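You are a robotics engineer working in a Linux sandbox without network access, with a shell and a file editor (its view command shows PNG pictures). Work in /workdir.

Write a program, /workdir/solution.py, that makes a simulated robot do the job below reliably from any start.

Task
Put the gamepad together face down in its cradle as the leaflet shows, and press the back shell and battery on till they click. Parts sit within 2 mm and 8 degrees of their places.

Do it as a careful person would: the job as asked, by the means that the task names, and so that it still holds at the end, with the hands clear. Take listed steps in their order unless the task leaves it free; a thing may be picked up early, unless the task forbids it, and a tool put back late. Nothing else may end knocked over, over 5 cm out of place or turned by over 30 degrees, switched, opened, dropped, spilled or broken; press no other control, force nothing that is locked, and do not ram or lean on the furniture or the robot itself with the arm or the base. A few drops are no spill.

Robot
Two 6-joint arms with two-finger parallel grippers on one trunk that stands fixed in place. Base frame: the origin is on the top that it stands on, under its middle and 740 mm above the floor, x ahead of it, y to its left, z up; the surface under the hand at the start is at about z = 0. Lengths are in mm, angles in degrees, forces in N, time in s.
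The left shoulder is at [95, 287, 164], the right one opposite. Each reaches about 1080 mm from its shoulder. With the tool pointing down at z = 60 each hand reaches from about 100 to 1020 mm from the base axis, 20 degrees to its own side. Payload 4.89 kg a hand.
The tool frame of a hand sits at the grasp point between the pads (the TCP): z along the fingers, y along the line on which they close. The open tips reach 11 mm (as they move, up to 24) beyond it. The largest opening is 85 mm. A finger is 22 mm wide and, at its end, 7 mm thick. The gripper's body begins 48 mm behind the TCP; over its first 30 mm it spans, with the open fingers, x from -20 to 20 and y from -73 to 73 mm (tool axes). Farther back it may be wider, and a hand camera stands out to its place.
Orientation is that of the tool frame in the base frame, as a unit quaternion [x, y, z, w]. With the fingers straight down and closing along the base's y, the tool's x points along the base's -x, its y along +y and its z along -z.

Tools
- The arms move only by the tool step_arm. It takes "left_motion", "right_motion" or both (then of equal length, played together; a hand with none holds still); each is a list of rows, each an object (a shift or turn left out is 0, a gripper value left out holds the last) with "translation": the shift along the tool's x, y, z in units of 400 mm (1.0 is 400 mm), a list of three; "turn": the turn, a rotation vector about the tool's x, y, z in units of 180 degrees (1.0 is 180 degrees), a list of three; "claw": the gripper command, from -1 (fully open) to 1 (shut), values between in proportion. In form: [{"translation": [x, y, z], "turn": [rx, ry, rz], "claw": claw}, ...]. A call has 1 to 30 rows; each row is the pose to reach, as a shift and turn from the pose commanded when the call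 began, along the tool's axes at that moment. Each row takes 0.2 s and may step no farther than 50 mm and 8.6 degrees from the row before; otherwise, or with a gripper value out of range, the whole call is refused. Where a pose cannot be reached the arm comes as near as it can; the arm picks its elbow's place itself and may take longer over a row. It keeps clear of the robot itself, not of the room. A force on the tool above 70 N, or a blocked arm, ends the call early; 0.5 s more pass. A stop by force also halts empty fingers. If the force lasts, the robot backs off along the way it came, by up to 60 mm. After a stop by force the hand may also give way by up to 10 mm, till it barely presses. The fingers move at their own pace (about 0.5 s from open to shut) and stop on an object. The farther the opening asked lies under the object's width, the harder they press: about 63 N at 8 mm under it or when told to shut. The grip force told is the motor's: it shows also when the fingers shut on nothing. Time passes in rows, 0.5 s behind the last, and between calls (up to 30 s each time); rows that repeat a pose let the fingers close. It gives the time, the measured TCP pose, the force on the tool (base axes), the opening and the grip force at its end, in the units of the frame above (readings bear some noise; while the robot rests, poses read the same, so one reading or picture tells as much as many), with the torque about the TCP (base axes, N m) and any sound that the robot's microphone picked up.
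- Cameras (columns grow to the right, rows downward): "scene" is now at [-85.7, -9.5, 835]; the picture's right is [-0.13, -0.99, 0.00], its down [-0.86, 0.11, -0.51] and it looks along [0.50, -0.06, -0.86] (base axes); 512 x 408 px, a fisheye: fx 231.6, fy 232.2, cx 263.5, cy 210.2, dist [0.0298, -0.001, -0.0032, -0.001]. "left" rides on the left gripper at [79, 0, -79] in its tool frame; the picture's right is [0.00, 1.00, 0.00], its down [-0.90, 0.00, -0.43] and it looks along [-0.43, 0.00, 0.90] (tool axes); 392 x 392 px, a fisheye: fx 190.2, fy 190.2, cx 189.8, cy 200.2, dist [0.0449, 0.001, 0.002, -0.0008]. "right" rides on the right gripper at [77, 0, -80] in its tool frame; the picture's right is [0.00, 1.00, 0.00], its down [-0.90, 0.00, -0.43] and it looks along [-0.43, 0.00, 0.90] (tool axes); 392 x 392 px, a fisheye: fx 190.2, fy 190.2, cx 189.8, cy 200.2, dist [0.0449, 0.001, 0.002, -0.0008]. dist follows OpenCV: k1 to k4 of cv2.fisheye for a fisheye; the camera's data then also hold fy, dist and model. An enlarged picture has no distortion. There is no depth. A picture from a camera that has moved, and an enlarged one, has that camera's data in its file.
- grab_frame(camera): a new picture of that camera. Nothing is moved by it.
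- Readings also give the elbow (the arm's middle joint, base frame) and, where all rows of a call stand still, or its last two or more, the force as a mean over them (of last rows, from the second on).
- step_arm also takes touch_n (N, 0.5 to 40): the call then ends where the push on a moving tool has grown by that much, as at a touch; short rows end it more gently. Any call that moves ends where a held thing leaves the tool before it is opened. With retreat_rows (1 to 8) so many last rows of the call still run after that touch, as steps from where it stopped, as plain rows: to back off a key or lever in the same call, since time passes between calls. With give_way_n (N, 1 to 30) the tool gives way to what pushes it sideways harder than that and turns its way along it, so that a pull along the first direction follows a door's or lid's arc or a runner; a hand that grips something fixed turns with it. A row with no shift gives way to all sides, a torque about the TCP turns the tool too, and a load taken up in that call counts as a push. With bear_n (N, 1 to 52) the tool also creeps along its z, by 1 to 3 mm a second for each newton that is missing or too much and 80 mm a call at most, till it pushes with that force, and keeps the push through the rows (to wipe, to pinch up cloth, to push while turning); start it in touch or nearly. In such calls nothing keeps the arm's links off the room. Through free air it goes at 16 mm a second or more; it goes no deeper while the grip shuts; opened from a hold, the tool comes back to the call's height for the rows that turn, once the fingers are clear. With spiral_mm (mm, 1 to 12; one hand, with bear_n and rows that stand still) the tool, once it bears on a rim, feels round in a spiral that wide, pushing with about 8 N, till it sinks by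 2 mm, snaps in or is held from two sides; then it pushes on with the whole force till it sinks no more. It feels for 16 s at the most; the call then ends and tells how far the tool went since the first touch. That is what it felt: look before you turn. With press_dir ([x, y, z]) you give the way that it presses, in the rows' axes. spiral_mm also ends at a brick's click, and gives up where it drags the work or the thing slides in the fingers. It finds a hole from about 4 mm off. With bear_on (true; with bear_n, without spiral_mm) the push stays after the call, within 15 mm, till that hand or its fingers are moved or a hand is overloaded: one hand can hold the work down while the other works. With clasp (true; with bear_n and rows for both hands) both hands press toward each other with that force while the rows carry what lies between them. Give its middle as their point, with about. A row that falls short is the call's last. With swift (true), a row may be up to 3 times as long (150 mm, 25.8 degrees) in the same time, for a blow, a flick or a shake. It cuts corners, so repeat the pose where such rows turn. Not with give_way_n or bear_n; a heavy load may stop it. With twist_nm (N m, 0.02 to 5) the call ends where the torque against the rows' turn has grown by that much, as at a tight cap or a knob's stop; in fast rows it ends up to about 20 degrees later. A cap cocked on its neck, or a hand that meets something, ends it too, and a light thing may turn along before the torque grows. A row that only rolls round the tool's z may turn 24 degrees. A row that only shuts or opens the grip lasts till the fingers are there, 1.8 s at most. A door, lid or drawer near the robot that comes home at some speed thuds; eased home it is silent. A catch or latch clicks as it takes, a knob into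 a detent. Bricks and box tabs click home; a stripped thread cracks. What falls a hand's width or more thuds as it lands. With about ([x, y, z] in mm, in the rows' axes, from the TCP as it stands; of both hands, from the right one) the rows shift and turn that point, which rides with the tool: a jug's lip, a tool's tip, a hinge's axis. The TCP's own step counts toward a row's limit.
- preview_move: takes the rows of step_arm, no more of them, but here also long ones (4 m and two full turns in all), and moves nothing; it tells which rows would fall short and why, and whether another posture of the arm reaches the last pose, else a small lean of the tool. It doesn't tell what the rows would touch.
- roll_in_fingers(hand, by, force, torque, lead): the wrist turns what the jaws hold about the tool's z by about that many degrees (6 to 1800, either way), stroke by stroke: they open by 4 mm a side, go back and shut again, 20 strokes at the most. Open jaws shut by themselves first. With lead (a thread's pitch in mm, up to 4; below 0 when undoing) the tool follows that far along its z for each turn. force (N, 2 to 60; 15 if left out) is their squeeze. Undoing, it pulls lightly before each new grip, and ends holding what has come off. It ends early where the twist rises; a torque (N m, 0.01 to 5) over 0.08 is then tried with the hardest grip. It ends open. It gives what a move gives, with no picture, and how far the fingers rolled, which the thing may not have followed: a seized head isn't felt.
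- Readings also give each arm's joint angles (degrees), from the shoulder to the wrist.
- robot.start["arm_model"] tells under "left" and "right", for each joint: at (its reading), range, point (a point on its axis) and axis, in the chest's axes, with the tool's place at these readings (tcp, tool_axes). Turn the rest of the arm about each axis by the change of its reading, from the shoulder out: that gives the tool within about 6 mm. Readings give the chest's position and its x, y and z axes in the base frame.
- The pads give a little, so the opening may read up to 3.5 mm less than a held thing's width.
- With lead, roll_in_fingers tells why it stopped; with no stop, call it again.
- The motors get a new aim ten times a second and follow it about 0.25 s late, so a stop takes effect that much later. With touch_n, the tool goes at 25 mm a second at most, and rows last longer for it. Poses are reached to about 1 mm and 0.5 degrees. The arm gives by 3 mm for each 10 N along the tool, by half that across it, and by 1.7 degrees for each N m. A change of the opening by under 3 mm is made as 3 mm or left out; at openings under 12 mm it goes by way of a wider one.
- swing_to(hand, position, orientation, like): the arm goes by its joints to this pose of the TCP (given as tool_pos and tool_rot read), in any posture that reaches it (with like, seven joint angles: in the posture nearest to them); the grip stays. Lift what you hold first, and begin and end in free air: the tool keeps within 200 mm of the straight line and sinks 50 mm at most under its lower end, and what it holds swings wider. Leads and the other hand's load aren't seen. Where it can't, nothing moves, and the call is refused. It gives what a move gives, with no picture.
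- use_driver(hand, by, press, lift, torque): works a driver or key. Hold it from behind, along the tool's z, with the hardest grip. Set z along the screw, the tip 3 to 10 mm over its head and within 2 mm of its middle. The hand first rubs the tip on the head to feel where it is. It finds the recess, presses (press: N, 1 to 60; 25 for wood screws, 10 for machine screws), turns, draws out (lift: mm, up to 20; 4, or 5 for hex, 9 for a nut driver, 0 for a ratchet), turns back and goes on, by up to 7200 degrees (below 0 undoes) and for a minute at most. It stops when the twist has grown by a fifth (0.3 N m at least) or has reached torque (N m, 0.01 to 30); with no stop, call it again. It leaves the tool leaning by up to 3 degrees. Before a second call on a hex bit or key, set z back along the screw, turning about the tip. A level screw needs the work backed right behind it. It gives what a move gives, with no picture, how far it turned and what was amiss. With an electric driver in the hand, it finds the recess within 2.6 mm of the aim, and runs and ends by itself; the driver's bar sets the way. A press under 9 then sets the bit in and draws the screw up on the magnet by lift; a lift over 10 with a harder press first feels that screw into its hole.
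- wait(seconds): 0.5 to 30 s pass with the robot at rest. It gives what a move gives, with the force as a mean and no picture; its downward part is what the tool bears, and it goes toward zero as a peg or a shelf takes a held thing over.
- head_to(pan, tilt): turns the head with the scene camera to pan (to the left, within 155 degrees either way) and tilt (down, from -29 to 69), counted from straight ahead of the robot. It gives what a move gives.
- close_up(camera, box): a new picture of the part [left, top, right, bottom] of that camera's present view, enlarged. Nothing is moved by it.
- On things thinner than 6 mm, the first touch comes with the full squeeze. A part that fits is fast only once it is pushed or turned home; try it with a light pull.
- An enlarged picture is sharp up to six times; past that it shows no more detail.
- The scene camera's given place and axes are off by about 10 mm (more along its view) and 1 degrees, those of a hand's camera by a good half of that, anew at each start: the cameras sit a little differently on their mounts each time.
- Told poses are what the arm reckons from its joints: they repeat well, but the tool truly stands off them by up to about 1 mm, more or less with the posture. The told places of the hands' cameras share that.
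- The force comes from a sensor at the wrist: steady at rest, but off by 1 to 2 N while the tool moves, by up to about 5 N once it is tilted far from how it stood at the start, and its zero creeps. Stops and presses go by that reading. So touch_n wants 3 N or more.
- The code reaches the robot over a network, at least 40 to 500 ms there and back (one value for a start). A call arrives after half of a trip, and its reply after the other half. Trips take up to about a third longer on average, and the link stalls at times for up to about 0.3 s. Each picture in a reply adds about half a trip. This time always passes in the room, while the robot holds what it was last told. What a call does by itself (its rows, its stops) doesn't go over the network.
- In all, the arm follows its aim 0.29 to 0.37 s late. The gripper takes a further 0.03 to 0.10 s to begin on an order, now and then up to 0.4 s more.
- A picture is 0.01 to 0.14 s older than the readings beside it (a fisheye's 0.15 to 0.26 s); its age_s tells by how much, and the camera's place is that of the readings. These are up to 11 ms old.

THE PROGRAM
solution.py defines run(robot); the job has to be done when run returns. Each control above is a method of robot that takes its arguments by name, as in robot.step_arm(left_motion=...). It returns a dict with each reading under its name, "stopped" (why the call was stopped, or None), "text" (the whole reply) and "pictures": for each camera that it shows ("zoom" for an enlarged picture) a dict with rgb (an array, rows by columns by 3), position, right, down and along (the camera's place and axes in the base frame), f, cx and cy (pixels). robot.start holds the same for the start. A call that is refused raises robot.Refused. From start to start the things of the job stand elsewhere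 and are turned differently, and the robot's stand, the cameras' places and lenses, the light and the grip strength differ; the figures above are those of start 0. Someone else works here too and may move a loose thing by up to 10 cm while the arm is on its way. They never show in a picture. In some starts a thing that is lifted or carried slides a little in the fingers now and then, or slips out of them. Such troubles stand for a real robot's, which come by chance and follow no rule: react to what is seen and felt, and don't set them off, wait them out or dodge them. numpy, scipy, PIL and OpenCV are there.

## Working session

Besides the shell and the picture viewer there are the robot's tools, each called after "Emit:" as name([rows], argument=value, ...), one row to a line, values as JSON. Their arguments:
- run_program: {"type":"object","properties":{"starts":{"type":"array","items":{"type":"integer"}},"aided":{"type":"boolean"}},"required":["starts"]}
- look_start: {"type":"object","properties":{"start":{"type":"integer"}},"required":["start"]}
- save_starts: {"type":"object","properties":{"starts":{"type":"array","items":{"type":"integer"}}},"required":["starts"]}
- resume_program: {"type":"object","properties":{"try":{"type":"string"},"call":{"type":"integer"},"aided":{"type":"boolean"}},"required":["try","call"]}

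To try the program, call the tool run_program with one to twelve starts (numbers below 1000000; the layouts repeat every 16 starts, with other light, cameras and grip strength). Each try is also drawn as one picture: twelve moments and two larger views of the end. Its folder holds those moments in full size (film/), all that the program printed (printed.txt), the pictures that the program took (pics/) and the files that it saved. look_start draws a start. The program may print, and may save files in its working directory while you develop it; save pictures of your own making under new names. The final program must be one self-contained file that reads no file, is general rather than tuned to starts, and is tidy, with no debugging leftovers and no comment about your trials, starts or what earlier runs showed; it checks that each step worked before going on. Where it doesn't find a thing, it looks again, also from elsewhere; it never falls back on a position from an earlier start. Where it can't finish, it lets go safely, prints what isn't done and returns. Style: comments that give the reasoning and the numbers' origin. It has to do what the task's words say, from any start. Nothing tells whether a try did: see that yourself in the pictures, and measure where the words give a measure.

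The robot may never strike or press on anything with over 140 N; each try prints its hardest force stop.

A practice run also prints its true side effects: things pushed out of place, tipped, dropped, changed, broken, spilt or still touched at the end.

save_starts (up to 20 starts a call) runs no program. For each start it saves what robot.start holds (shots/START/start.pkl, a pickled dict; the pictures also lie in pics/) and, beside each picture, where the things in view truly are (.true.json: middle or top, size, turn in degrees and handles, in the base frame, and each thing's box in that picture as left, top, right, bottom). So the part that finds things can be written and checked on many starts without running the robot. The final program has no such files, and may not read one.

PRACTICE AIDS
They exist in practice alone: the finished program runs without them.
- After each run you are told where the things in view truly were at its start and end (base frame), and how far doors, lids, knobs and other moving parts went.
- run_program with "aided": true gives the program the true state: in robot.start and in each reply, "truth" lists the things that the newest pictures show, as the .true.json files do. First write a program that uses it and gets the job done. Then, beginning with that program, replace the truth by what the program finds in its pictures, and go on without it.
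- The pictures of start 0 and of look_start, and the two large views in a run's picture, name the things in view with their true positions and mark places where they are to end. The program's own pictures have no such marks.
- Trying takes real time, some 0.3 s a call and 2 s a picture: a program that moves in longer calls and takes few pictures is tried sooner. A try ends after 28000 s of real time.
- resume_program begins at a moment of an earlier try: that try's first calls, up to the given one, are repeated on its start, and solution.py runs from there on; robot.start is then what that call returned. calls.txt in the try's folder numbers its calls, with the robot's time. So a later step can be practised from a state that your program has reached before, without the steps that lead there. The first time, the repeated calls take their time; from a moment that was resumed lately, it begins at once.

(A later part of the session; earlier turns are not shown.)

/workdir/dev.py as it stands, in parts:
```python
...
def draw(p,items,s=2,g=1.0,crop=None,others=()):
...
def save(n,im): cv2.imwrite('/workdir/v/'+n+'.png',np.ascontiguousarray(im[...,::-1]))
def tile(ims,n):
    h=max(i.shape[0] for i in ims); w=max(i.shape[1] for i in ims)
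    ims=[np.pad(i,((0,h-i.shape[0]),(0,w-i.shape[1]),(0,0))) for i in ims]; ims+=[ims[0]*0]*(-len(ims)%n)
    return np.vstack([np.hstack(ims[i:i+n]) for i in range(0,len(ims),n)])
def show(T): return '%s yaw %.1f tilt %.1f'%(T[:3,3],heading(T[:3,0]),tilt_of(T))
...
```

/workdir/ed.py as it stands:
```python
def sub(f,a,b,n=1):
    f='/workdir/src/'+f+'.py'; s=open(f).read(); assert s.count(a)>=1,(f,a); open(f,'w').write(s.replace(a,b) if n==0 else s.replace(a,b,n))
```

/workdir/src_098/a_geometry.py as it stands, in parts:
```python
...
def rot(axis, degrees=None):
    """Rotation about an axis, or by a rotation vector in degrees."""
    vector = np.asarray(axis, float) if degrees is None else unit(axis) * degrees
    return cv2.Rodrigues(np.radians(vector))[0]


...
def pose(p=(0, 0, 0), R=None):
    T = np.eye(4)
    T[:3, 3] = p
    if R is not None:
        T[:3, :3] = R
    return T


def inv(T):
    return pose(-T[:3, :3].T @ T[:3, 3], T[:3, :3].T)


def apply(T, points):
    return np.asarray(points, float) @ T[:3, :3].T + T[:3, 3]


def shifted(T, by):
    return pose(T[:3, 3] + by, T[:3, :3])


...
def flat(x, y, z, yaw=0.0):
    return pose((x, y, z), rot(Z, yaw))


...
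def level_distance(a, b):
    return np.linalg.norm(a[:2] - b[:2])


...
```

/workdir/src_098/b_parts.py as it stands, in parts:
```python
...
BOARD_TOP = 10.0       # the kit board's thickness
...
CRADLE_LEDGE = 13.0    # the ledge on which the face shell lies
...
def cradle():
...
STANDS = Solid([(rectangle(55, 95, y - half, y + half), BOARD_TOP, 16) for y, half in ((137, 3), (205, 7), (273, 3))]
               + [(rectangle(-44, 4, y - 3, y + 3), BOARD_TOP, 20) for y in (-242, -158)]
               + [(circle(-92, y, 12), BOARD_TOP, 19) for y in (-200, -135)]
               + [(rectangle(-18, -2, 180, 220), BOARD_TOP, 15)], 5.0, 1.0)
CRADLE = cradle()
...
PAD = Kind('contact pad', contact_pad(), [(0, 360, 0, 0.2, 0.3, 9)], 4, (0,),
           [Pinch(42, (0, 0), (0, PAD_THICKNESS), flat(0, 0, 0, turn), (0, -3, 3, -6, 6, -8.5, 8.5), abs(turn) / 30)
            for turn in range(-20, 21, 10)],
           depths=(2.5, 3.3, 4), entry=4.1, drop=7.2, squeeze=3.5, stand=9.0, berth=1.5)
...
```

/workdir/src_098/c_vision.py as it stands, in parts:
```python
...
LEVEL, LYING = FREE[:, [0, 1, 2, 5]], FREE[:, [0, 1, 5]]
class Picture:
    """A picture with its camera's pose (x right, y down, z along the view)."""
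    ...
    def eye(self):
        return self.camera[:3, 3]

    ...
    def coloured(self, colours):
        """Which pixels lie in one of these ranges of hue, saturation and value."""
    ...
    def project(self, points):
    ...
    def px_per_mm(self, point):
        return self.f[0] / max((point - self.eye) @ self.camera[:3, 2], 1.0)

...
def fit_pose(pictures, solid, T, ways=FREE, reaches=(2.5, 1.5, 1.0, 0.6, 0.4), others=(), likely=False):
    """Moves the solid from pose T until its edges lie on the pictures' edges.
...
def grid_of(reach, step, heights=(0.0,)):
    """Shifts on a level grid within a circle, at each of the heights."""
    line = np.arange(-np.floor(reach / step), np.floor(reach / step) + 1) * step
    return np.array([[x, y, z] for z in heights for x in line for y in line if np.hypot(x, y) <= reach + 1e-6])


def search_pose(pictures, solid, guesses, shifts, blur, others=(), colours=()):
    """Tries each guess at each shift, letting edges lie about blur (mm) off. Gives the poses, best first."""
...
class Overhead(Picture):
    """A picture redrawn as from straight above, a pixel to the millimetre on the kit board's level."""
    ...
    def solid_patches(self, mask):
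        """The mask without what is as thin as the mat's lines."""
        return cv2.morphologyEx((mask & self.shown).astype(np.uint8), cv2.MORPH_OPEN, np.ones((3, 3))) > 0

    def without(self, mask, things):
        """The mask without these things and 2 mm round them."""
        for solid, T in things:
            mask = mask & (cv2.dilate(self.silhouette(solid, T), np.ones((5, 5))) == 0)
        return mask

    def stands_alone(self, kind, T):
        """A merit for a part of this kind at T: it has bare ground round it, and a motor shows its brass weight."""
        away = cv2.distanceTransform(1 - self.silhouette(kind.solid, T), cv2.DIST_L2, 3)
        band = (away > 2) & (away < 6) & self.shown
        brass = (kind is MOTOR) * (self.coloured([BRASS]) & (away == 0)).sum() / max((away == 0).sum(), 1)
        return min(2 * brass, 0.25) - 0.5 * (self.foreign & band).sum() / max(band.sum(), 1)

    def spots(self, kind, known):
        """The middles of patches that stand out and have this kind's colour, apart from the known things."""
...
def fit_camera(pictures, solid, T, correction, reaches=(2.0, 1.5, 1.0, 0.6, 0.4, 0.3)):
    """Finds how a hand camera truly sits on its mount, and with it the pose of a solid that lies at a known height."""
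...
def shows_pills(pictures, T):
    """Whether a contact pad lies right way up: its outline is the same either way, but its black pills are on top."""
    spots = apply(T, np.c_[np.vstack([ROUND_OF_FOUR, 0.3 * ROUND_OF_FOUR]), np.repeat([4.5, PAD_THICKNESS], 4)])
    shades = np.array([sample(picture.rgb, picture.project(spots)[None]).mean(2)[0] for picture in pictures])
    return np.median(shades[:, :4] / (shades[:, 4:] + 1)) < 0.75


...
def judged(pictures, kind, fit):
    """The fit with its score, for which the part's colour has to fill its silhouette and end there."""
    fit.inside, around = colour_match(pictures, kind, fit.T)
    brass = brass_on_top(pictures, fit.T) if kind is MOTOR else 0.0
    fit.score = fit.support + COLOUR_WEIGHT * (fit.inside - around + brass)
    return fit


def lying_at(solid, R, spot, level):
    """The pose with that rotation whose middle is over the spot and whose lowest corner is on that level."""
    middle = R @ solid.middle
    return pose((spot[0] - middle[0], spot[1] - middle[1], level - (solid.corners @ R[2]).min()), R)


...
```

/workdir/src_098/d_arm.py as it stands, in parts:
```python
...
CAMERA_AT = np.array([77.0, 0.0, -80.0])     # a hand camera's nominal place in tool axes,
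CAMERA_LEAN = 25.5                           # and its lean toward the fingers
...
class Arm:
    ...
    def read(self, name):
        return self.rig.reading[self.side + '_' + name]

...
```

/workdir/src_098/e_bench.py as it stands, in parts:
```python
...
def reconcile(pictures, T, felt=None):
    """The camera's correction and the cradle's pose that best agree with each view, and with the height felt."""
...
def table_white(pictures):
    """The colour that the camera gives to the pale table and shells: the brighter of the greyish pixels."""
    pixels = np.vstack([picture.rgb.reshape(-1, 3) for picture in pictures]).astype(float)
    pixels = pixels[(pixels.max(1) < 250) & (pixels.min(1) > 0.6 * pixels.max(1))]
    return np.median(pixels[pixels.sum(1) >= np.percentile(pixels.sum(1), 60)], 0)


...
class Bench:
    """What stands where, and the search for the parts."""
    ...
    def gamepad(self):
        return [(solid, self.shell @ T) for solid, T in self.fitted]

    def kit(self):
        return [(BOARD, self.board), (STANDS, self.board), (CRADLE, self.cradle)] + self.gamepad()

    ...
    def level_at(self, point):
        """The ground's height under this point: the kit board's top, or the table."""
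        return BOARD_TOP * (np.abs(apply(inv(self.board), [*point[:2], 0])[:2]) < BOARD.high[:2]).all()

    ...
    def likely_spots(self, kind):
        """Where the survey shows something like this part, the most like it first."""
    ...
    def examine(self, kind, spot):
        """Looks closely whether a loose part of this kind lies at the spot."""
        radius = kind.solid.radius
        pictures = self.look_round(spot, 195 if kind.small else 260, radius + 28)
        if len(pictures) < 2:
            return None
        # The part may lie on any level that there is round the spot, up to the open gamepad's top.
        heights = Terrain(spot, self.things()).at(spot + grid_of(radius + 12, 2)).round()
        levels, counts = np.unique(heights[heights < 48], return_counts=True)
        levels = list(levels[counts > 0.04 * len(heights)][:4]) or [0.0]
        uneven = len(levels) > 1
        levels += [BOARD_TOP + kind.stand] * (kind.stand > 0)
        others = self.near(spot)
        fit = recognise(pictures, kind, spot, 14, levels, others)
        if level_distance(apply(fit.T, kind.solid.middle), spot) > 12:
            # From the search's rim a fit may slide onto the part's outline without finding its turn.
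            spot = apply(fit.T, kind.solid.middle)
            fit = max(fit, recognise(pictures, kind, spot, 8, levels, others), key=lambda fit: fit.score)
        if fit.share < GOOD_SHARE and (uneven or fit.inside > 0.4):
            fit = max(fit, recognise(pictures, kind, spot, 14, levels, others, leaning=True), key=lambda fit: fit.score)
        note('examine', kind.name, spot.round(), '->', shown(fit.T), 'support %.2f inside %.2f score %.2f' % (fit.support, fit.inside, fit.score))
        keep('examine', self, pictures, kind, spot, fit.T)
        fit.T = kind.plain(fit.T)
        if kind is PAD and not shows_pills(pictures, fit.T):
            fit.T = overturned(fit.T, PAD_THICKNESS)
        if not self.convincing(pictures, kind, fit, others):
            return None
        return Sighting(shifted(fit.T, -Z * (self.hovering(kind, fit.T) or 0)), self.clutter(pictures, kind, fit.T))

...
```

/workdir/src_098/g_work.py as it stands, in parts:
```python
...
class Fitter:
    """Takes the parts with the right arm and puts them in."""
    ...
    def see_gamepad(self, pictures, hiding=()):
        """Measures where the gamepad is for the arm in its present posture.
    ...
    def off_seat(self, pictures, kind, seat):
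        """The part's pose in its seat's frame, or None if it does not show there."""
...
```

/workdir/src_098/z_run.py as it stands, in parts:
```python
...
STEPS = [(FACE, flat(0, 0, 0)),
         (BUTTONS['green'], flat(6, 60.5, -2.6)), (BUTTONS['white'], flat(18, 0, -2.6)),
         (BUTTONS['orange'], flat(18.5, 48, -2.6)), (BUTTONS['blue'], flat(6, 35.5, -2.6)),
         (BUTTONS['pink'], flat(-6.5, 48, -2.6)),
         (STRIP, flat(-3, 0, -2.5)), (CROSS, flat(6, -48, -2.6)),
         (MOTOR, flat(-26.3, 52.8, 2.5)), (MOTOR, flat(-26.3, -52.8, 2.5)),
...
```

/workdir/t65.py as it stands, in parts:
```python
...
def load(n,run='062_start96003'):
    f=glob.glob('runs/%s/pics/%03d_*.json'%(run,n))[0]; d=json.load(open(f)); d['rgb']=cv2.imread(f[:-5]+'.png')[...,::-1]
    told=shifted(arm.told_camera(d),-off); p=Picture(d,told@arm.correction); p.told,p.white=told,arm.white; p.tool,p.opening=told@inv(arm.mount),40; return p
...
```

View /workdir/runs/099_start731018/film.png

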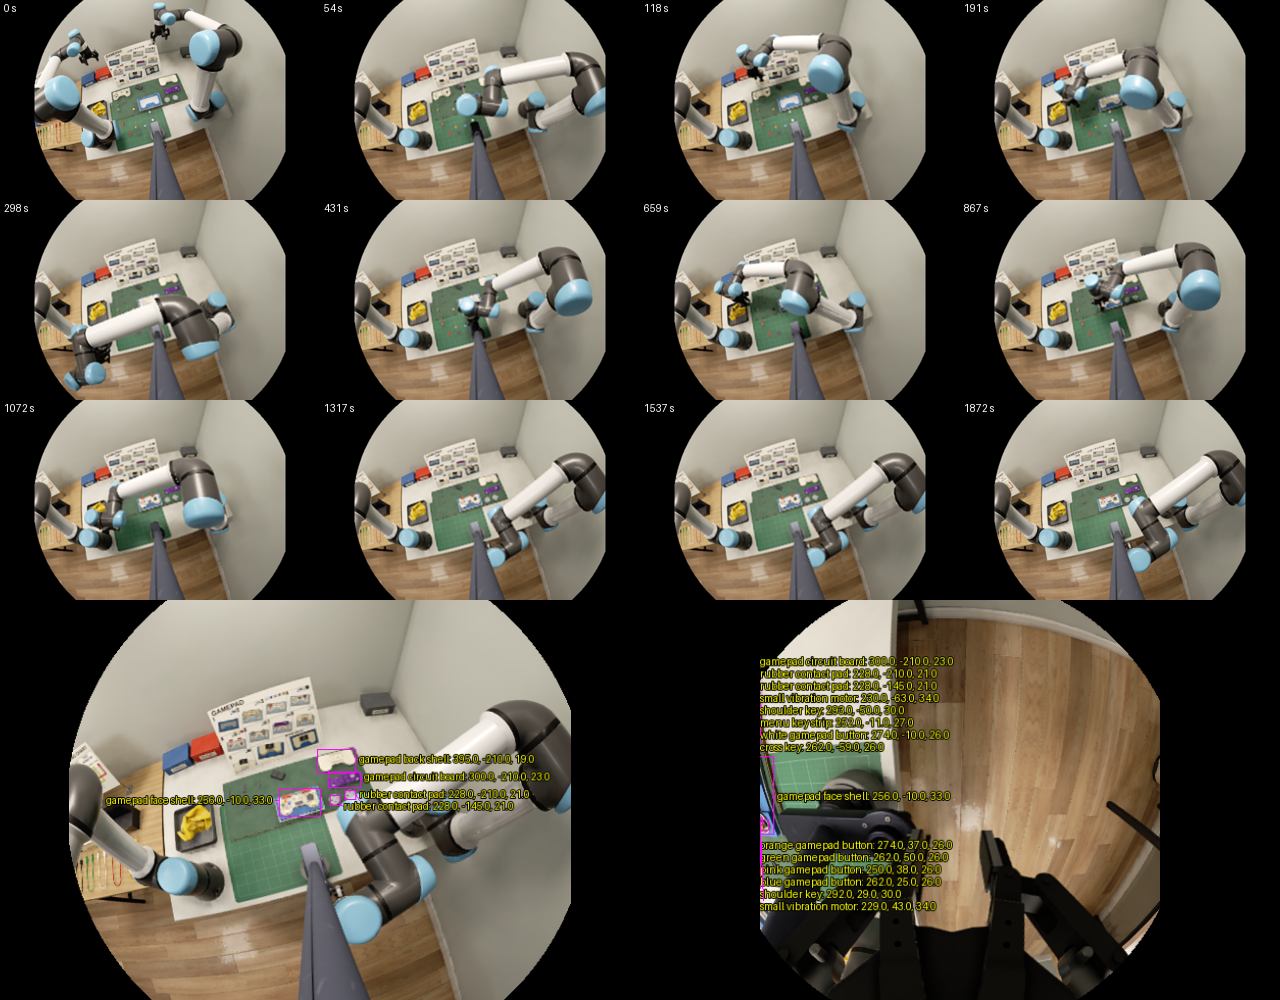

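```bash
cd /workdir
cat > off.py <<'E'
# offline: pictures of a final-build run, calibrated
exec(open('/workdir/dev.py').read())
import json,os
KY={0:-10,1:-110,2:-10,3:90,4:90,5:-10,6:-110,7:-10,8:40,9:-10,10:-10,11:-60,12:-10,13:-10,14:-110,15:-10}
MOUNT=pose(CAMERA_AT, rot(Y, -CAMERA_LEAN) @ rot(Z, 90))
class Off:
    def __init__(s,run,start):
        s.d=glob.glob('/workdir/runs/%s_start%d'%(run,start))[0]; s.start=start; s.corr=np.eye(4); s.white=np.full(3,200.)
        s.ns=sorted(int(os.path.basename(f).split('_')[0]) for f in glob.glob(s.d+'/pics/*_zoom.json'))
        cache='/tmp/off_%s_%d.pkl'%(run,start)
        T=flat(255,KY[start%16],10)
        sv=[n for n in s.ns[1:] if s.aim(n)[1]>290]; s.sv=[n for n in s.ns if n>=sv[0]][:6]
        if os.path.exists(cache): s.corr,s.cradle=pickle.load(open(cache,'rb'))
        else:
            pics=[];c=np.eye(4)
            for n in [n for n in s.ns[1:] if n<sv[0]]:
                p=s.pic(n); p.camera=p.told@c
                seen=search_pose([p],CRADLE,[T],grid_of(14,1.5,(-12,-6,0,6,12)),2.0)[0]; seen=fit_pose([p],CRADLE,seen.T)
                if seen.support>.22: pics.append((p,inv(seen.T)@p.camera)); c,T=reconcile(pics,T)
            s.corr,s.cradle=fit_camera([p for p,_ in pics],CRADLE,T,c); pickle.dump((s.corr,s.cradle),open(cache,'wb'))
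        s.dz=s.cradle[2,3]-10; s.cradle=shifted(s.cradle,-Z*s.dz)
        s.white[:]=table_white([s.pic(n) for n in s.sv[:3]])
    dz=0
    def aim(s,n,z=15):
        j=json.load(open('%s/pics/%03d_zoom.json'%(s.d,n)))
        v=np.array(j['along'])+np.array(j['right'])*(196-j['cx'])/j['f']+np.array(j['down'])*(196-j['cy'])/j['f']
        p=np.array(j['position']); t=(z-p[2])/v[2]; return (p+t*v)[:2], t*np.linalg.norm(v)
    def pic(s,n,opening=45):
        j=json.load(open('%s/pics/%03d_zoom.json'%(s.d,n))); j['rgb']=cv2.imread('%s/pics/%03d_zoom.png'%(s.d,n))[...,::-1].copy()
        told=shifted(pose(j['position'],Rotation.from_matrix(np.stack([j['right'],j['down'],j['along']],1)).as_matrix()),-Z*s.dz)
        p=Picture(j,told@s.corr); p.told,p.white,p.tool,p.opening=told,s.white,told@inv(MOUNT),opening
        return p
    def bench(s):
        b=Bench.__new__(Bench); b.cradle=s.cradle; b.board=b.cradle@flat(65,0,-BOARD_TOP)
        b.posts=[(b.POLE,np.eye(4)),(b.TUB,b.board),(b.FOOT,pose((95,287,0))),(b.FOOT,pose((95,-287,0)))]
        b.nest=flat(0,0,CRADLE_LEDGE); b.shell=b.cradle@b.nest; b.fitted=[]; b.vacated=[]; b.leads={}; b.passed_over={}; b.surveys=1
        cs=[apply(b.board,[x,y,5]) for x,y,_ in b.SURVEY]
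        b.views=[Overhead(s.pic(n,40),min(cs,key=lambda c:np.linalg.norm(c[:2]-s.aim(n)[0])),150,b.board) for n in s.sv]
        return b
E
sed -i 's/^for f in sorted(glob.glob(.\/workdir\/src\/\[a-y\]\*_\*.py.)): exec(compile(open(f).read(),f,.exec.))$/&\nnote=lambda *a:None; keep=lambda *a:None/' dev.py; sed -n 4,6p dev.py
cat > /tmp/l1.py <<'E'
exec(open('/workdir/off.py').read())
import sys
for run,start in (('099',731018),('098',310035),('099',731022),('099',520014)):
    o=Off(run,start); b=o.bench(); print(start,o.cradle[:3,3],o.dz,o.white,o.sv)
    L=b.likely_spots(PAD); print([tuple(int(v) for v in apply(inv(b.board),l)[:2]) for l in L])
    ims=[]
    for v in b.views:
        m=v.solid_patches(v.without(v.coloured(PAD.colours)&v.odd,b.posts+b.kit()[1:])); im=v.rgb.copy(); im[m]=im[m]//2+[120,0,0]; ims.append(im)
    save('l%d'%start,np.hstack(ims))
cv2.imwrite('/workdir/v/a.png',np.vstack([cv2.imread('/workdir/v/l%d.png'%s) for s in (731018,310035,731022,520014)]))
E
time python3 /tmp/l1.py; grep -n "STANDS" -B3 -A8 src/b_parts.py | head -40; sed -n 441,470p src/c_vision.py
```

```text
for f in sorted(glob.glob('/workdir/src/[a-y]*_*.py')): exec(compile(open(f).read(),f,'exec'))
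note=lambda *a:None; keep=lambda *a:None
def P(d):
731018 [254.63  -8.68  10.  ] -0.7665506542643268 [217. 198. 177.] [42, 46, 49, 58, 67, 76]
[(-275, 145), (-99, -130), (-216, 2), (-140, -103), (52, 150), (-76, 121), (-35, -110), (-97, -208), (14, 313), (-134, -285), (101, 61), (-133, 24), (93, -140), (102, 153), (-85, -140), (-78, 345), (-99, 348), (80, 280), (-80, -204), (105, 222), (51, 246), (95, -257), (93, 176), (86, -173)]
310035 [254.81  88.41  10.  ] -1.0995680408685544 [217. 209. 189.] [41, 45, 53, 58, 61, 73]
[(-382, -49), (-93, -206), (-382, 128), (-97, -133), (-141, -103), (117, 74), (116, -281), (-260, -95), (101, 152), (-41, 110), (143, 84), (-88, -193), (-85, 338), (-79, -125), (-73, -319), (51, 252), (83, 279), (104, 223), (58, 153), (87, 169), (88, -216), (78, -123)]
731022 [ 253.81 -111.6    10.  ] -0.8301025898777468 [227. 231. 228.] [42, 46, 49, 53, 58, 61]
[(-90, -136), (19, 270), (-244, 131), (-380, 150), (-95, -207), (-147, -101), (-380, 60), (-179, -68), (116, 310), (131, -303), (55, 212), (124, 25), (108, 113), (65, 103), (103, 94), (-87, 345), (98, 165), (84, -190), (66, -124)]
520014 [ 256.11 -109.19   10.  ] -0.24141832765555726 [225. 220. 202.] [46, 50, 54, 58, 62, 65]
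[(-88, -136), (-380, 170), (-244, 131), (18, 270), (-93, -209), (-146, -100), (-1, 334), (-177, -68), (116, -281), (113, 284), (124, 25), (-366, 79), (55, 209), (-82, -110), (67, 114), (-97, 350), (106, 94), (94, 156), (83, -187), (70, -126), (77, -113)]
196-
197-BOARD = Solid([(rectangle(-130, 130, -300, 300), 0, BOARD_TOP)], 10.0, 2.0)
198-# The grey bars, posts and frame that are fixed on the kit board for parts to lie on.
199:STANDS = Solid([(rectangle(55, 95, y - half, y + half), BOARD_TOP, 16) for y, half in ((137, 3), (205, 7), (273, 3))]
200-               + [(rectangle(-44, 4, y - 3, y + 3), BOARD_TOP, 20) for y in (-242, -158)]
201-               + [(circle(-92, y, 12), BOARD_TOP, 19) for y in (-200, -135)]
202-               + [(rectangle(-18, -2, 180, 220), BOARD_TOP, 15)], 5.0, 1.0)
203-CRADLE = cradle()
204-BUTTON = button()
205-BUTTONS = {colour: Kind(colour + ' button', BUTTON, [ranges], ROUND, (0, 80, 180),
206-                        [Pinch(14, (0, 0), (8, 13)), Pinch(11.6, (0, 0), (0.9, 7.5), cost=3.0)],
207-                        depths=(3, 4, 5.5, 7), entry=8.0, drop=8.0)
        # These have much the same outline end for end.
        flipped = best.T @ flat(0, 0, 0, 180) if kind is CIRCUIT else overturned(best.T, solid.high[2])
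        rough = search_pose(pictures, solid, [flipped], grid_of(3, 1, (-1.5, 0, 1.5)), 1.0)[0]
        best = max(best, fitted(rough.T), key=lambda fit: fit.score)
    if tilt_of(best.T) < 8:
        # A slight tilt is more often the fit's than the part's.
        level = fitted(turned(best.T, apply(best.T, solid.middle), rotvec(turn_onto(best.T[:3, 2], Z))), LEVEL)
        if level.support > 0.8 * best.support:
            return level
    return best
real	0m30.820s
user	0m29.518s
sys	0m0.799s
```

View /workdir/v/a.png

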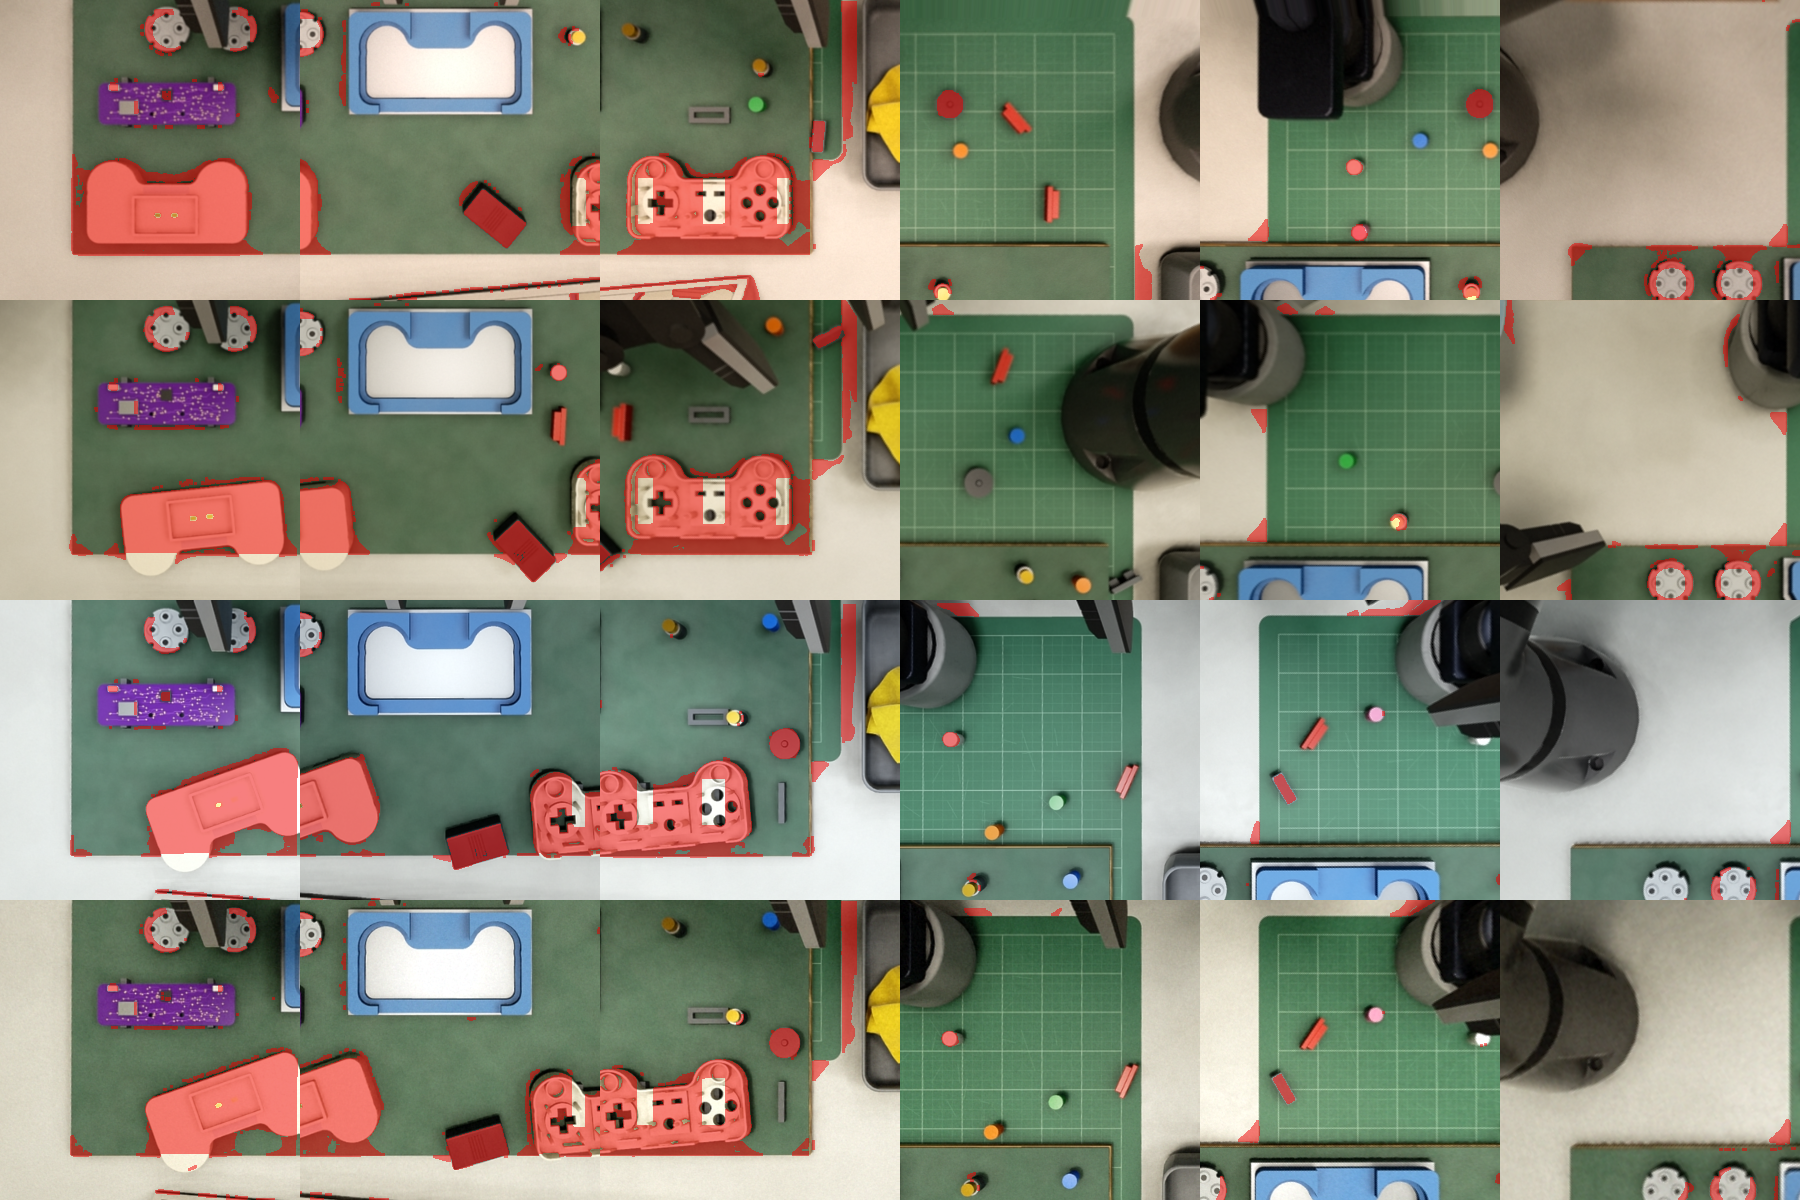

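```bash
cd /workdir && cat > /tmp/l2.py <<'E'
exec(open('/workdir/off.py').read())
import sys
def raw(b,kind,mask_stands):
    fixed=b.kit()[1:] if mask_stands else b.kit()[2:]
    blur=2.0 if kind.small else 3.5; out=[]
    attitudes=[R for roll in kind.rolls for R in kind.attitudes(roll)]
    for view in b.views:
        for spot in view.spots(kind,b.posts+b.vacated+fixed):
            x,y,_=apply(inv(b.board),[*spot,0])
            if x<170 and abs(y)<365:
                level=b.level_at(spot)+.7*kind.stand
                guesses=[lying_at(kind.solid,R,spot,level) for R in attitudes]
                rough=search_pose([view.source],kind.solid,guesses,grid_of(14,blur),blur,colours=kind.colours)[0]
                fit=fit_pose([view.source],kind.solid,rough.T,LYING,(3.0,2.0,1.0,0.6))
                j=judged([view.source],kind,fit); m=apply(inv(b.board)@fit.T,kind.solid.middle)
                out.append((m[0],m[1],j.score,view.stands_alone(kind,fit.T),j.support,j.inside,shows_pills([view.source],fit.T)))
    return np.array(out,float)
R={}
runs=sorted(glob.glob('/workdir/runs/09[89]_*'))[int(sys.argv[1])::2]
for d in runs:
    run,start=os.path.basename(d).split('_start'); start=int(start)
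    o=Off(run,start); b=o.bench(); R[start]=raw(b,PAD,False)
pickle.dump(R,open('/tmp/l2_%s.pkl'%sys.argv[1],'wb'))
E
(OMP_NUM_THREADS=1 python3 /tmp/l2.py 0 & OMP_NUM_THREADS=1 python3 /tmp/l2.py 1; wait) ; python3 - <<'E'
import pickle,numpy as np
R={**pickle.load(open('/tmp/l2_0.pkl','rb')),**pickle.load(open('/tmp/l2_1.pkl','rb'))}
for s,a in sorted(R.items()):
    t=[np.hypot(a[:,0]+92,a[:,1]-y)<12 for y in (-135,-200)]; f=~(t[0]|t[1]); m=a[:,2]+a[:,3]
    best=lambda k,m:(a[k][np.argmax(m[k])] if k.any() else np.zeros(7))
    print(s,' '.join('[m%.2f s%.2f p%d]'%(b[2]+b[3],b[4],b[6]) for b in (best(t[0],m),best(t[1],m))),'false',' '.join('(%d,%d m%.2f s%.2f p%d)'%(b[0],b[1],b[2]+b[3],b[4],b[6]) for b in a[f][np.argsort(-m[f])[:2]]))
E
grep -n "COLOUR_WEIGHT =" src/*.py
```

```text
310000 [m0.87 s0.62 p1] [m0.95 s0.58 p1] false (-8,203 m0.30 s0.15 p0) (-201,-74 m0.25 s0.13 p0)
310001 [m0.92 s0.65 p1] [m0.84 s0.59 p1] false (-9,203 m0.26 s0.15 p0) (-28,305 m0.24 s0.10 p0)
310018 [m0.95 s0.70 p1] [m1.04 s0.68 p1] false (74,166 m0.32 s0.25 p0) (-6,201 m0.28 s0.11 p0)
310035 [m0.85 s0.61 p1] [m0.87 s0.54 p1] false (-382,-49 m0.34 s0.45 p0) (-2,204 m0.19 s0.11 p0)
310052 [m0.99 s0.67 p1] [m0.89 s0.59 p1] false (102,-60 m0.26 s0.21 p0) (-16,204 m0.24 s0.19 p0)
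310069 [m0.93 s0.69 p1] [m0.97 s0.66 p1] false (-179,-83 m0.24 s0.12 p0) (-182,-81 m0.24 s0.10 p0)
310086 [m0.88 s0.67 p1] [m0.99 s0.62 p1] false (-254,0 m0.34 s0.16 p0) (-7,203 m0.32 s0.15 p0)
310103 [m1.03 s0.67 p1] [m0.98 s0.64 p1] false (-179,86 m0.35 s0.21 p0) (-138,207 m0.28 s0.14 p0)
310120 [m1.03 s0.76 p1] [m1.14 s0.75 p1] false (-171,148 m0.38 s0.17 p0) (-381,97 m0.36 s0.15 p0)
310137 [m0.89 s0.56 p1] [m0.86 s0.52 p1] false (-224,207 m0.30 s0.12 p0) (-166,146 m0.26 s0.18 p0)
310155 [m0.83 s0.47 p1] [m0.73 s0.50 p1] false (-8,203 m0.24 s0.16 p0) (81,-67 m0.15 s0.16 p1)
310173 [m0.99 s0.62 p1] [m1.00 s0.62 p1] false (93,-61 m0.47 s0.27 p0) (-72,121 m0.29 s0.10 p0)
520010 [m1.06 s0.72 p1] [m1.13 s0.74 p1] false (-275,145 m0.30 s0.12 p0) (-279,139 m0.27 s0.11 p0)
520012 [m0.86 s0.49 p1] [m0.87 s0.48 p1] false (97,-142 m0.21 s0.16 p0) (-16,204 m0.21 s0.08 p0)
520014 [m0.87 s0.66 p1] [m0.87 s0.61 p1] false (-380,170 m0.28 s0.21 p0) (-244,131 m0.22 s0.15 p0)
520015 [m0.91 s0.59 p1] [m0.82 s0.56 p1] false (-241,57 m0.25 s0.14 p0) (-22,157 m0.23 s0.08 p0)
731018 [m0.78 s0.58 p1] [m0.71 s0.52 p1] false (-275,145 m0.30 s0.10 p0) (-280,136 m0.22 s0.09 p0)
731020 [m1.02 s0.74 p1] [m1.06 s0.74 p1] false (-2,200 m0.18 s0.09 p0) (-141,-104 m0.14 s0.07 p0)
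731022 [m0.97 s0.64 p1] [m0.98 s0.63 p1] false (19,270 m0.28 s0.12 p0) (-244,131 m0.22 s0.15 p0)
731023 [m0.92 s0.65 p1] [m1.00 s0.63 p1] false (-241,57 m0.22 s0.11 p0) (96,-141 m0.18 s0.17 p0)
845000 [m0.82 s0.63 p1] [m0.93 s0.63 p1] false (-172,152 m0.41 s0.17 p0) (-171,151 m0.34 s0.13 p0)
845003 [m0.90 s0.58 p1] [m0.79 s0.53 p1] false (-10,202 m0.36 s0.13 p0) (-22,145 m0.17 s0.07 p0)
845013 [m0.92 s0.63 p1] [m0.69 s0.57 p1] false (-182,-79 m0.25 s0.10 p0) (-176,-82 m0.22 s0.09 p0)
845017 [m0.86 s0.51 p1] [m0.87 s0.48 p1] false (-175,88 m0.35 s0.17 p0) (-233,206 m0.29 s0.11 p0)
src/c_vision.py:8:COLOUR_WEIGHT = 0.4       # lets the right colour count about as much as a well seen part's edges
```

```bash
cd /workdir && python3 - <<'E'
from ed import sub
sub('e_bench',"""        fixed = self.kit()[1:] if self.surveys < 2 else [(STANDS, self.board)] + self.gamepad()[1:]
""","""        fixed = self.kit()[2:] if self.surveys < 2 else self.gamepad()[1:]
        # The stands look like the grey parts, but leaving them out would cut up a part that lies on one.
        fixed += [(STANDS, self.board)] * (not kind.stand)
""")
E
cat > /tmp/w1.py <<'E'
exec(open('/workdir/off.py').read())
exec(open('/workdir/src/z_run.py').read())
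import sys
def setup(run,start,upto=12):
    o=Off(run,start); b=o.bench(); b.fitted=[(k.solid,s) for k,s in STEPS[:upto]]
    f=Fitter.__new__(Fitter); f.bench=b
    return o,b,f
if __name__=='__main__':
  note=print
  for run,start,st,ex in (('099',731020,995,(1003,1006,1009)),('098',310001,862,(870,873,876))):
    o,b,f=setup(run,start); kind,seat=STEPS[2]
    for n in (st,st+4):
        halves=[o.pic(n),o.pic(n+1)]; f.see_gamepad(halves); f.off_seat(halves[:1],kind,seat)
    b.fitted=[(s,T) for s,T in b.fitted if T is not seat]
    pics=[o.pic(n) for n in ex]; b.look_round=lambda *a:pics
    global got
    def keep(tag,*a):
        global got
        if tag=='examine': got=a[-1]
    t=time.time(); s=b.examine(kind,apply(b.shell@seat,kind.solid.middle)); print(s and show(s.T),time.time()-t, (inv(b.shell@seat)@got)[:3,3])
    save('w%d'%start,np.hstack([draw(p,[(kind.solid,got)],2,crop=70) for p in pics]))
  cv2.imwrite('/workdir/v/a.png',np.vstack([cv2.imread('/workdir/v/w%d.png'%s) for s in (731020,310001)]))
E
python3 /tmp/w1.py; sed -n 143,196p src/b_parts.py; grep -n "def search_pose" -A48 src/c_vision.py; sed -n 1,14p src/c_vision.py
```

```text
gamepad [-0.02 -0.02  0.11] [-0.32 -0.64 12.97] -0.08 support 0.45 0.47
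CHECK white button [ 0.78 -1.31  5.28] [-22.5 -14.4  -2.2] support 0.50 share 0.77 raised 0.50
gamepad [0.03 0.02 0.14] [-0.08 -0.66 12.94] -0.08 support 0.44 0.48
CHECK white button [ 0.1 -1.3  3.7] [-22.9 -11.1   1.3] support 0.61 share 0.89 raised 0.61
examine white button [271. -10.  27.] -> [270.54, -7.52, 30.54] y3.7 t19.8 support 0.23 inside 0.76 score 0.33
  share 0.33 sunk 0.00
None 10.22921371459961 [-0.21  2.68 10.06]
gamepad [0.18 0.07 0.11] [ 0.58 -0.1  12.99] 0.00 support 0.54 0.44
CHECK white button [0.24 0.06 1.54] [ 1.1 -0.5 -0. ] support 0.25 share 0.36 raised 0.26
gamepad [-0.24 -0.13  0.15] [ 0.94 -0.09 12.93] 0.00 support 0.48 0.43
CHECK white button [-0.25 -1.52  1.14] [-4.4 16.7 -0.8] support 0.60 share 0.88 raised 0.60
examine white button [ 274. -112.   27.] -> [272.27, -111.73, 25.62] y2.8 t28.5 support 0.52 inside 0.98 score 0.55
  share 0.87 sunk 0.00
[ 272.27 -111.73   25.62] yaw -7.4 tilt 28.5 14.930456161499023 [-1.83  0.14  5.09]
class Kind:
    """What a part looks like, how it can lie, how it can be gripped and how it goes in.

    colours: ranges of hue, saturation and value (against the table's white).
    spins: in how many turns about its z it is the same.
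    rolls: the turns about its y in which it rests.
    depths: how far the finger tips may reach past the top of the faces that they grip.
    entry: how far over its seat it first meets its hole, pins or walls.
    drop: how far over its seat it may be let go, with those already guiding it.
    squeeze: how far under its width the fingers are told to close: the robot gives 20 N at 1 mm and 63 N at 8.
    top: the point at which it is pressed; proud: how far over its seat it may rest until it has clicked.
    stand: the height of the bars or the post on which it is laid out.
    berth: how much more room the fingers keep while they hold it.
    """

    def __init__(self, name, solid, colours, spins, rolls, pinches, depths, entry, drop, squeeze=3.0,
                 top=None, proud=0.0, stand=0.0, berth=0.0):
        self.name, self.solid, self.colours, self.spins, self.rolls = name, solid, colours, spins, rolls
        self.pinches, self.depths, self.entry, self.drop, self.squeeze = pinches, depths, entry, drop, squeeze
        self.top, self.proud = (0, 0, solid.high[2]) if top is None else top, proud
        self.stand, self.berth, self.small = stand, berth, solid.radius < 25
        self.symmetries = [flat(0, 0, 0, 360 * k / spins) for k in range(spins)]

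    def attitudes(self, roll, leaning=False):
        """Rotations in which it may lie with that roll: on a flat top, or leaning on something.

        The steps between them move its rim by no more than a fit can draw in.
        """
        yaws = np.arange(0, 360 if roll % 180 else 360 / self.spins, 12 if self.small else 5)
        leans = [rot(bearing(azimuth, 90), 20 if self.small else 9) for azimuth in range(0, 360, 60)]
        return [lean @ rot(Z, yaw) @ rot(Y, roll) for lean in (leans if leaning else [np.eye(3)]) for yaw in yaws]

    def nearest(self, T, like):
        """Of the poses that look the same as T, the one that is turned most like the given one."""
        if self.spins == ROUND:
            return pose(T[:3, 3], turn_onto(like[:3, 2], T[:3, 2]) @ like[:3, :3])
        return max((T @ S for S in self.symmetries), key=lambda U: np.trace(U[:3, :3].T @ like[:3, :3]))

    def plain(self, T):
        """The pose without what a fit cannot tell of a round part: its spin, and a tilt under 5 degrees."""
        if self.spins != ROUND:
            return T
        return pose(T[:3, 3], rot(Z, heading(T[:3, 2])) @ rot(Y, tilt_of(T)) if tilt_of(T) > 5 else None)


ROUND = 24    # a round part's spins: grips on it are tried every 15 degrees
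ACROSS = flat(0, 0, 0, 90)

# The colours are those that the leaflet shows, widened for shade and glare and to half way to their neighbours.
PALE, GREEN, BRASS = (0, 360, 0, 0.2, 0.55, 9), (105, 165, 0.1, 1, 0.05, 9), (30, 62, 0.45, 1, 0.12, 9)
GREYS = [(0, 360, 0, 0.11, 0, 0.75), (180, 340, 0, 0.3, 0, 0.85)]    # bluish against the warm white, and never green
BUTTON_COLOURS = {'green': (112, 136, 0.5, 1, 0.15, 9), 'white': PALE, 'orange': (12, 35, 0.45, 1, 0.2, 9),
                  'blue': (205, 240, 0.4, 1, 0.12, 9), 'pink': (300, 355, 0.12, 0.65, 0.2, 9)}

245:def search_pose(pictures, solid, guesses, shifts, blur, others=(), colours=()):
246-    """Tries each guess at each shift, letting edges lie about blur (mm) off. Gives the poses, best first."""
247-    tints = [np.pad(picture.coloured(colours), 1) if colours else None for picture in pictures]
248-    found = []
249-    for T in guesses:
250-        score, total = np.zeros(len(shifts)), 1e-6
251-        for picture, tint in zip(pictures, tints):
252-            edges = Edges(picture, solid, T, others)
253-            if len(edges) < 5:
254-                continue
255-            stride = len(edges) // 70 + 1
256-            normals = edges.in_picture(T)[2][::stride]
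257-            direction = np.round(np.arctan2(normals[:, 1], normals[:, 0]) * 8 / np.pi).astype(int) % 8
258-            shrink = max(1.0, round(blur * edges.scale) / 2)
259-            maps = picture.edge_maps(shrink)
260-            pixels = picture.project(apply(T, edges.points[::stride]) + shifts[:, None])
261-            cells = np.clip((pixels + 0.5) / shrink + 1, 0, np.array(maps.shape[:0:-1]) - 1).astype(int)
262-            weights = np.where(edges.outline[::stride], 1.0, 0.5) * stride
263-            score += maps[direction, cells[..., 1], cells[..., 0]] @ weights
264-            total += weights.sum()
265-            if colours:
266-                # The mat's lines are edges too, so the colour just inside the part's edges counts as well.
267-                k = edges.index[::2 * stride]
268-                inner = solid.points[k] - 1.5 * unit(solid.face_a[k] + solid.face_b[k])
269-                pixels = picture.project(apply(T, inner) + shifts[:, None])
270-                cells = np.clip(pixels + 1.5, 0, np.array(tint.shape[::-1]) - 1).astype(int)
271-                score += COLOUR_WEIGHT * weights.sum() * tint[cells[..., 1], cells[..., 0]].mean(1)
272-        found.append(Fit(shifted(T, shifts[score.argmax()]), score.max() / total))
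273-    return sorted(found, key=lambda fit: -fit.support)
274-
275-
276-def slid(pictures, solid, T, others=()):
277-    """T shifted along the part's length to where it fits best: its long edges alone fit anywhere on that line."""
278-    reach = int(solid.high[1] / 2)
279-    return search_pose(pictures, solid, [T], np.outer(range(-reach, reach + 1), T[:3, 1]), 1.0, others)[0].T
280-
281-
282-def from_above(picture, low, high, z, cell):
283-    """The picture laid onto the level z, with rows along x and columns along y, and where it shows that level."""
284-    x, y = np.meshgrid(np.arange(low[0], high[0], cell), np.arange(low[1], high[1], cell), indexing='ij')
285-    points = np.stack([x, y, np.broadcast_to(z, x.shape)], -1)
286-    pixels = picture.project(points)
287-    ahead = (points - picture.eye) @ picture.camera[:3, 2] > 0
288-    return sample(picture.rgb, pixels), picture.inside(pixels) & ahead & ~picture.behind_hand(points)
289-
290-
291-class Overhead(Picture):
292-    """A picture redrawn as from straight above, a pixel to the millimetre on the kit board's level."""
293-


# ---------------------------------------------------------------------------
# Pictures, and fitting a shape's edges to them
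# ---------------------------------------------------------------------------

EDGE_FLOOR = 5.0          # colour step over two pixels that stands clear of the cameras' grain
COLOUR_WEIGHT = 0.4       # lets the right colour count about as much as a well seen part's edges
CHANCE_SUPPORT = 0.15     # what a fit gets from the edges of other things alone
FAIR_SUPPORT = 0.25       # the least that it gets from a part that is there, if dark or half hidden
GOOD_SHARE = 0.55         # of a part's edges: a fit that finds fewer may well be wrong
FREE = np.eye(6)          # ways a pose may change in a fit: shifts, then turns, in base axes
LEVEL, LYING = FREE[:, [0, 1, 2, 5]], FREE[:, [0, 1, 5]]
```

View /workdir/v/a.png

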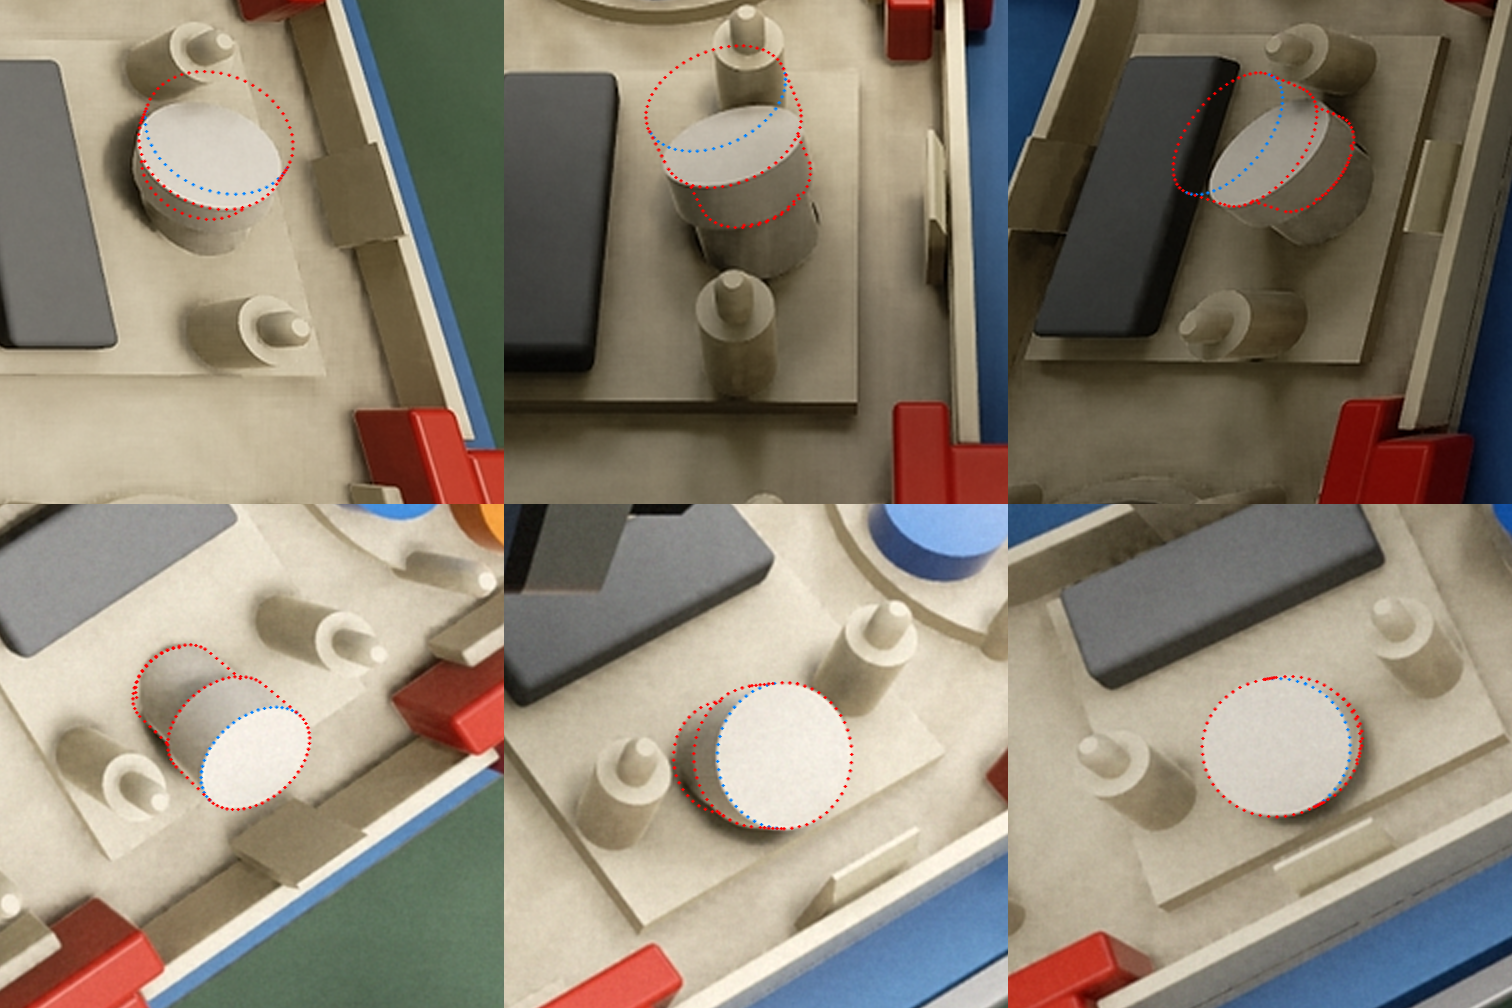

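```bash
cd /workdir && python3 - <<'E'
from ed import sub
sub('e_bench',"""        levels += [BOARD_TOP + kind.stand] * (kind.stand > 0)
""","""        levels += [BOARD_TOP + kind.stand] * (kind.stand > 0)
        # A part that has been jolted may stand cocked in its hole, with its foot as low as the face shell's underside.
        levels += [self.shell[2, 3]] * (bool(self.fitted) and level_distance(spot, self.shell[:3, 3]) < 70)
""")
E
python3 /tmp/w1.py | grep -v "^gamepad\|^CHECK"; cat > /tmp/w2.py <<'E'
__name__='x'
exec(open('/tmp/w1.py').read())
rows=[]
for run,start,end in (('099',731020,996),('098',310001,863)):
    o,b,f=setup(run,start); c=apply(b.shell,[10,0,8]); ims=[]
    for n in o.ns:
        if n>end or n<100: continue
        p=o.pic(n); q=p.project(c[None])[0]; mm=p.px_per_mm(c)
        if 1.0<mm<4 and (q>25*mm).all() and (q<392-25*mm).all() and level_distance(p.tool[:3,3],c)<100 and p.tool[2,3]<130:
            r=int(24*mm); im=cv2.resize(p.rgb[int(q[1])-r:int(q[1])+r,int(q[0])-r:int(q[0])+r],(130,130),interpolation=cv2.INTER_CUBIC).copy()
            cv2.putText(im,str(n),(2,12),0,.4,(255,255,0),1); ims.append(im)
    ims=ims[-28:]; rows.append(np.pad(tile(ims,14),((0,6),(0,0),(0,0))))
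save('a',np.vstack(rows))
E
python3 /tmp/w2.py
```

```text
Traceback (most recent call last):
  File "/tmp/w1.py", line 20, in <module>
    t=time.time(); s=b.examine(kind,apply(b.shell@seat,kind.solid.middle)); print(s and show(s.T),time.time()-t, (inv(b.shell@seat)@got)[:3,3])
                     ~~~~~~~~~^^^^^^^^^^^^^^^^^^^^^^^^^^^^^^^^^^^^^^^^^^^^
  File "/workdir/src/e_bench.py", line 284, in examine
    levels += [self.shell[2, 3]] * (bool(self.fitted) and level_distance(spot, self.shell[:3, 3]) < 70)
              ~~~~~~~~~~~~~~~~~~~^~~~~~~~~~~~~~~~~~~~~~~~~~~~~~~~~~~~~~~~~~~~~~~~~~~~~~~~~~~~~~~~~~~~~~
TypeError: can't multiply sequence by non-int of type 'numpy.bool'
```

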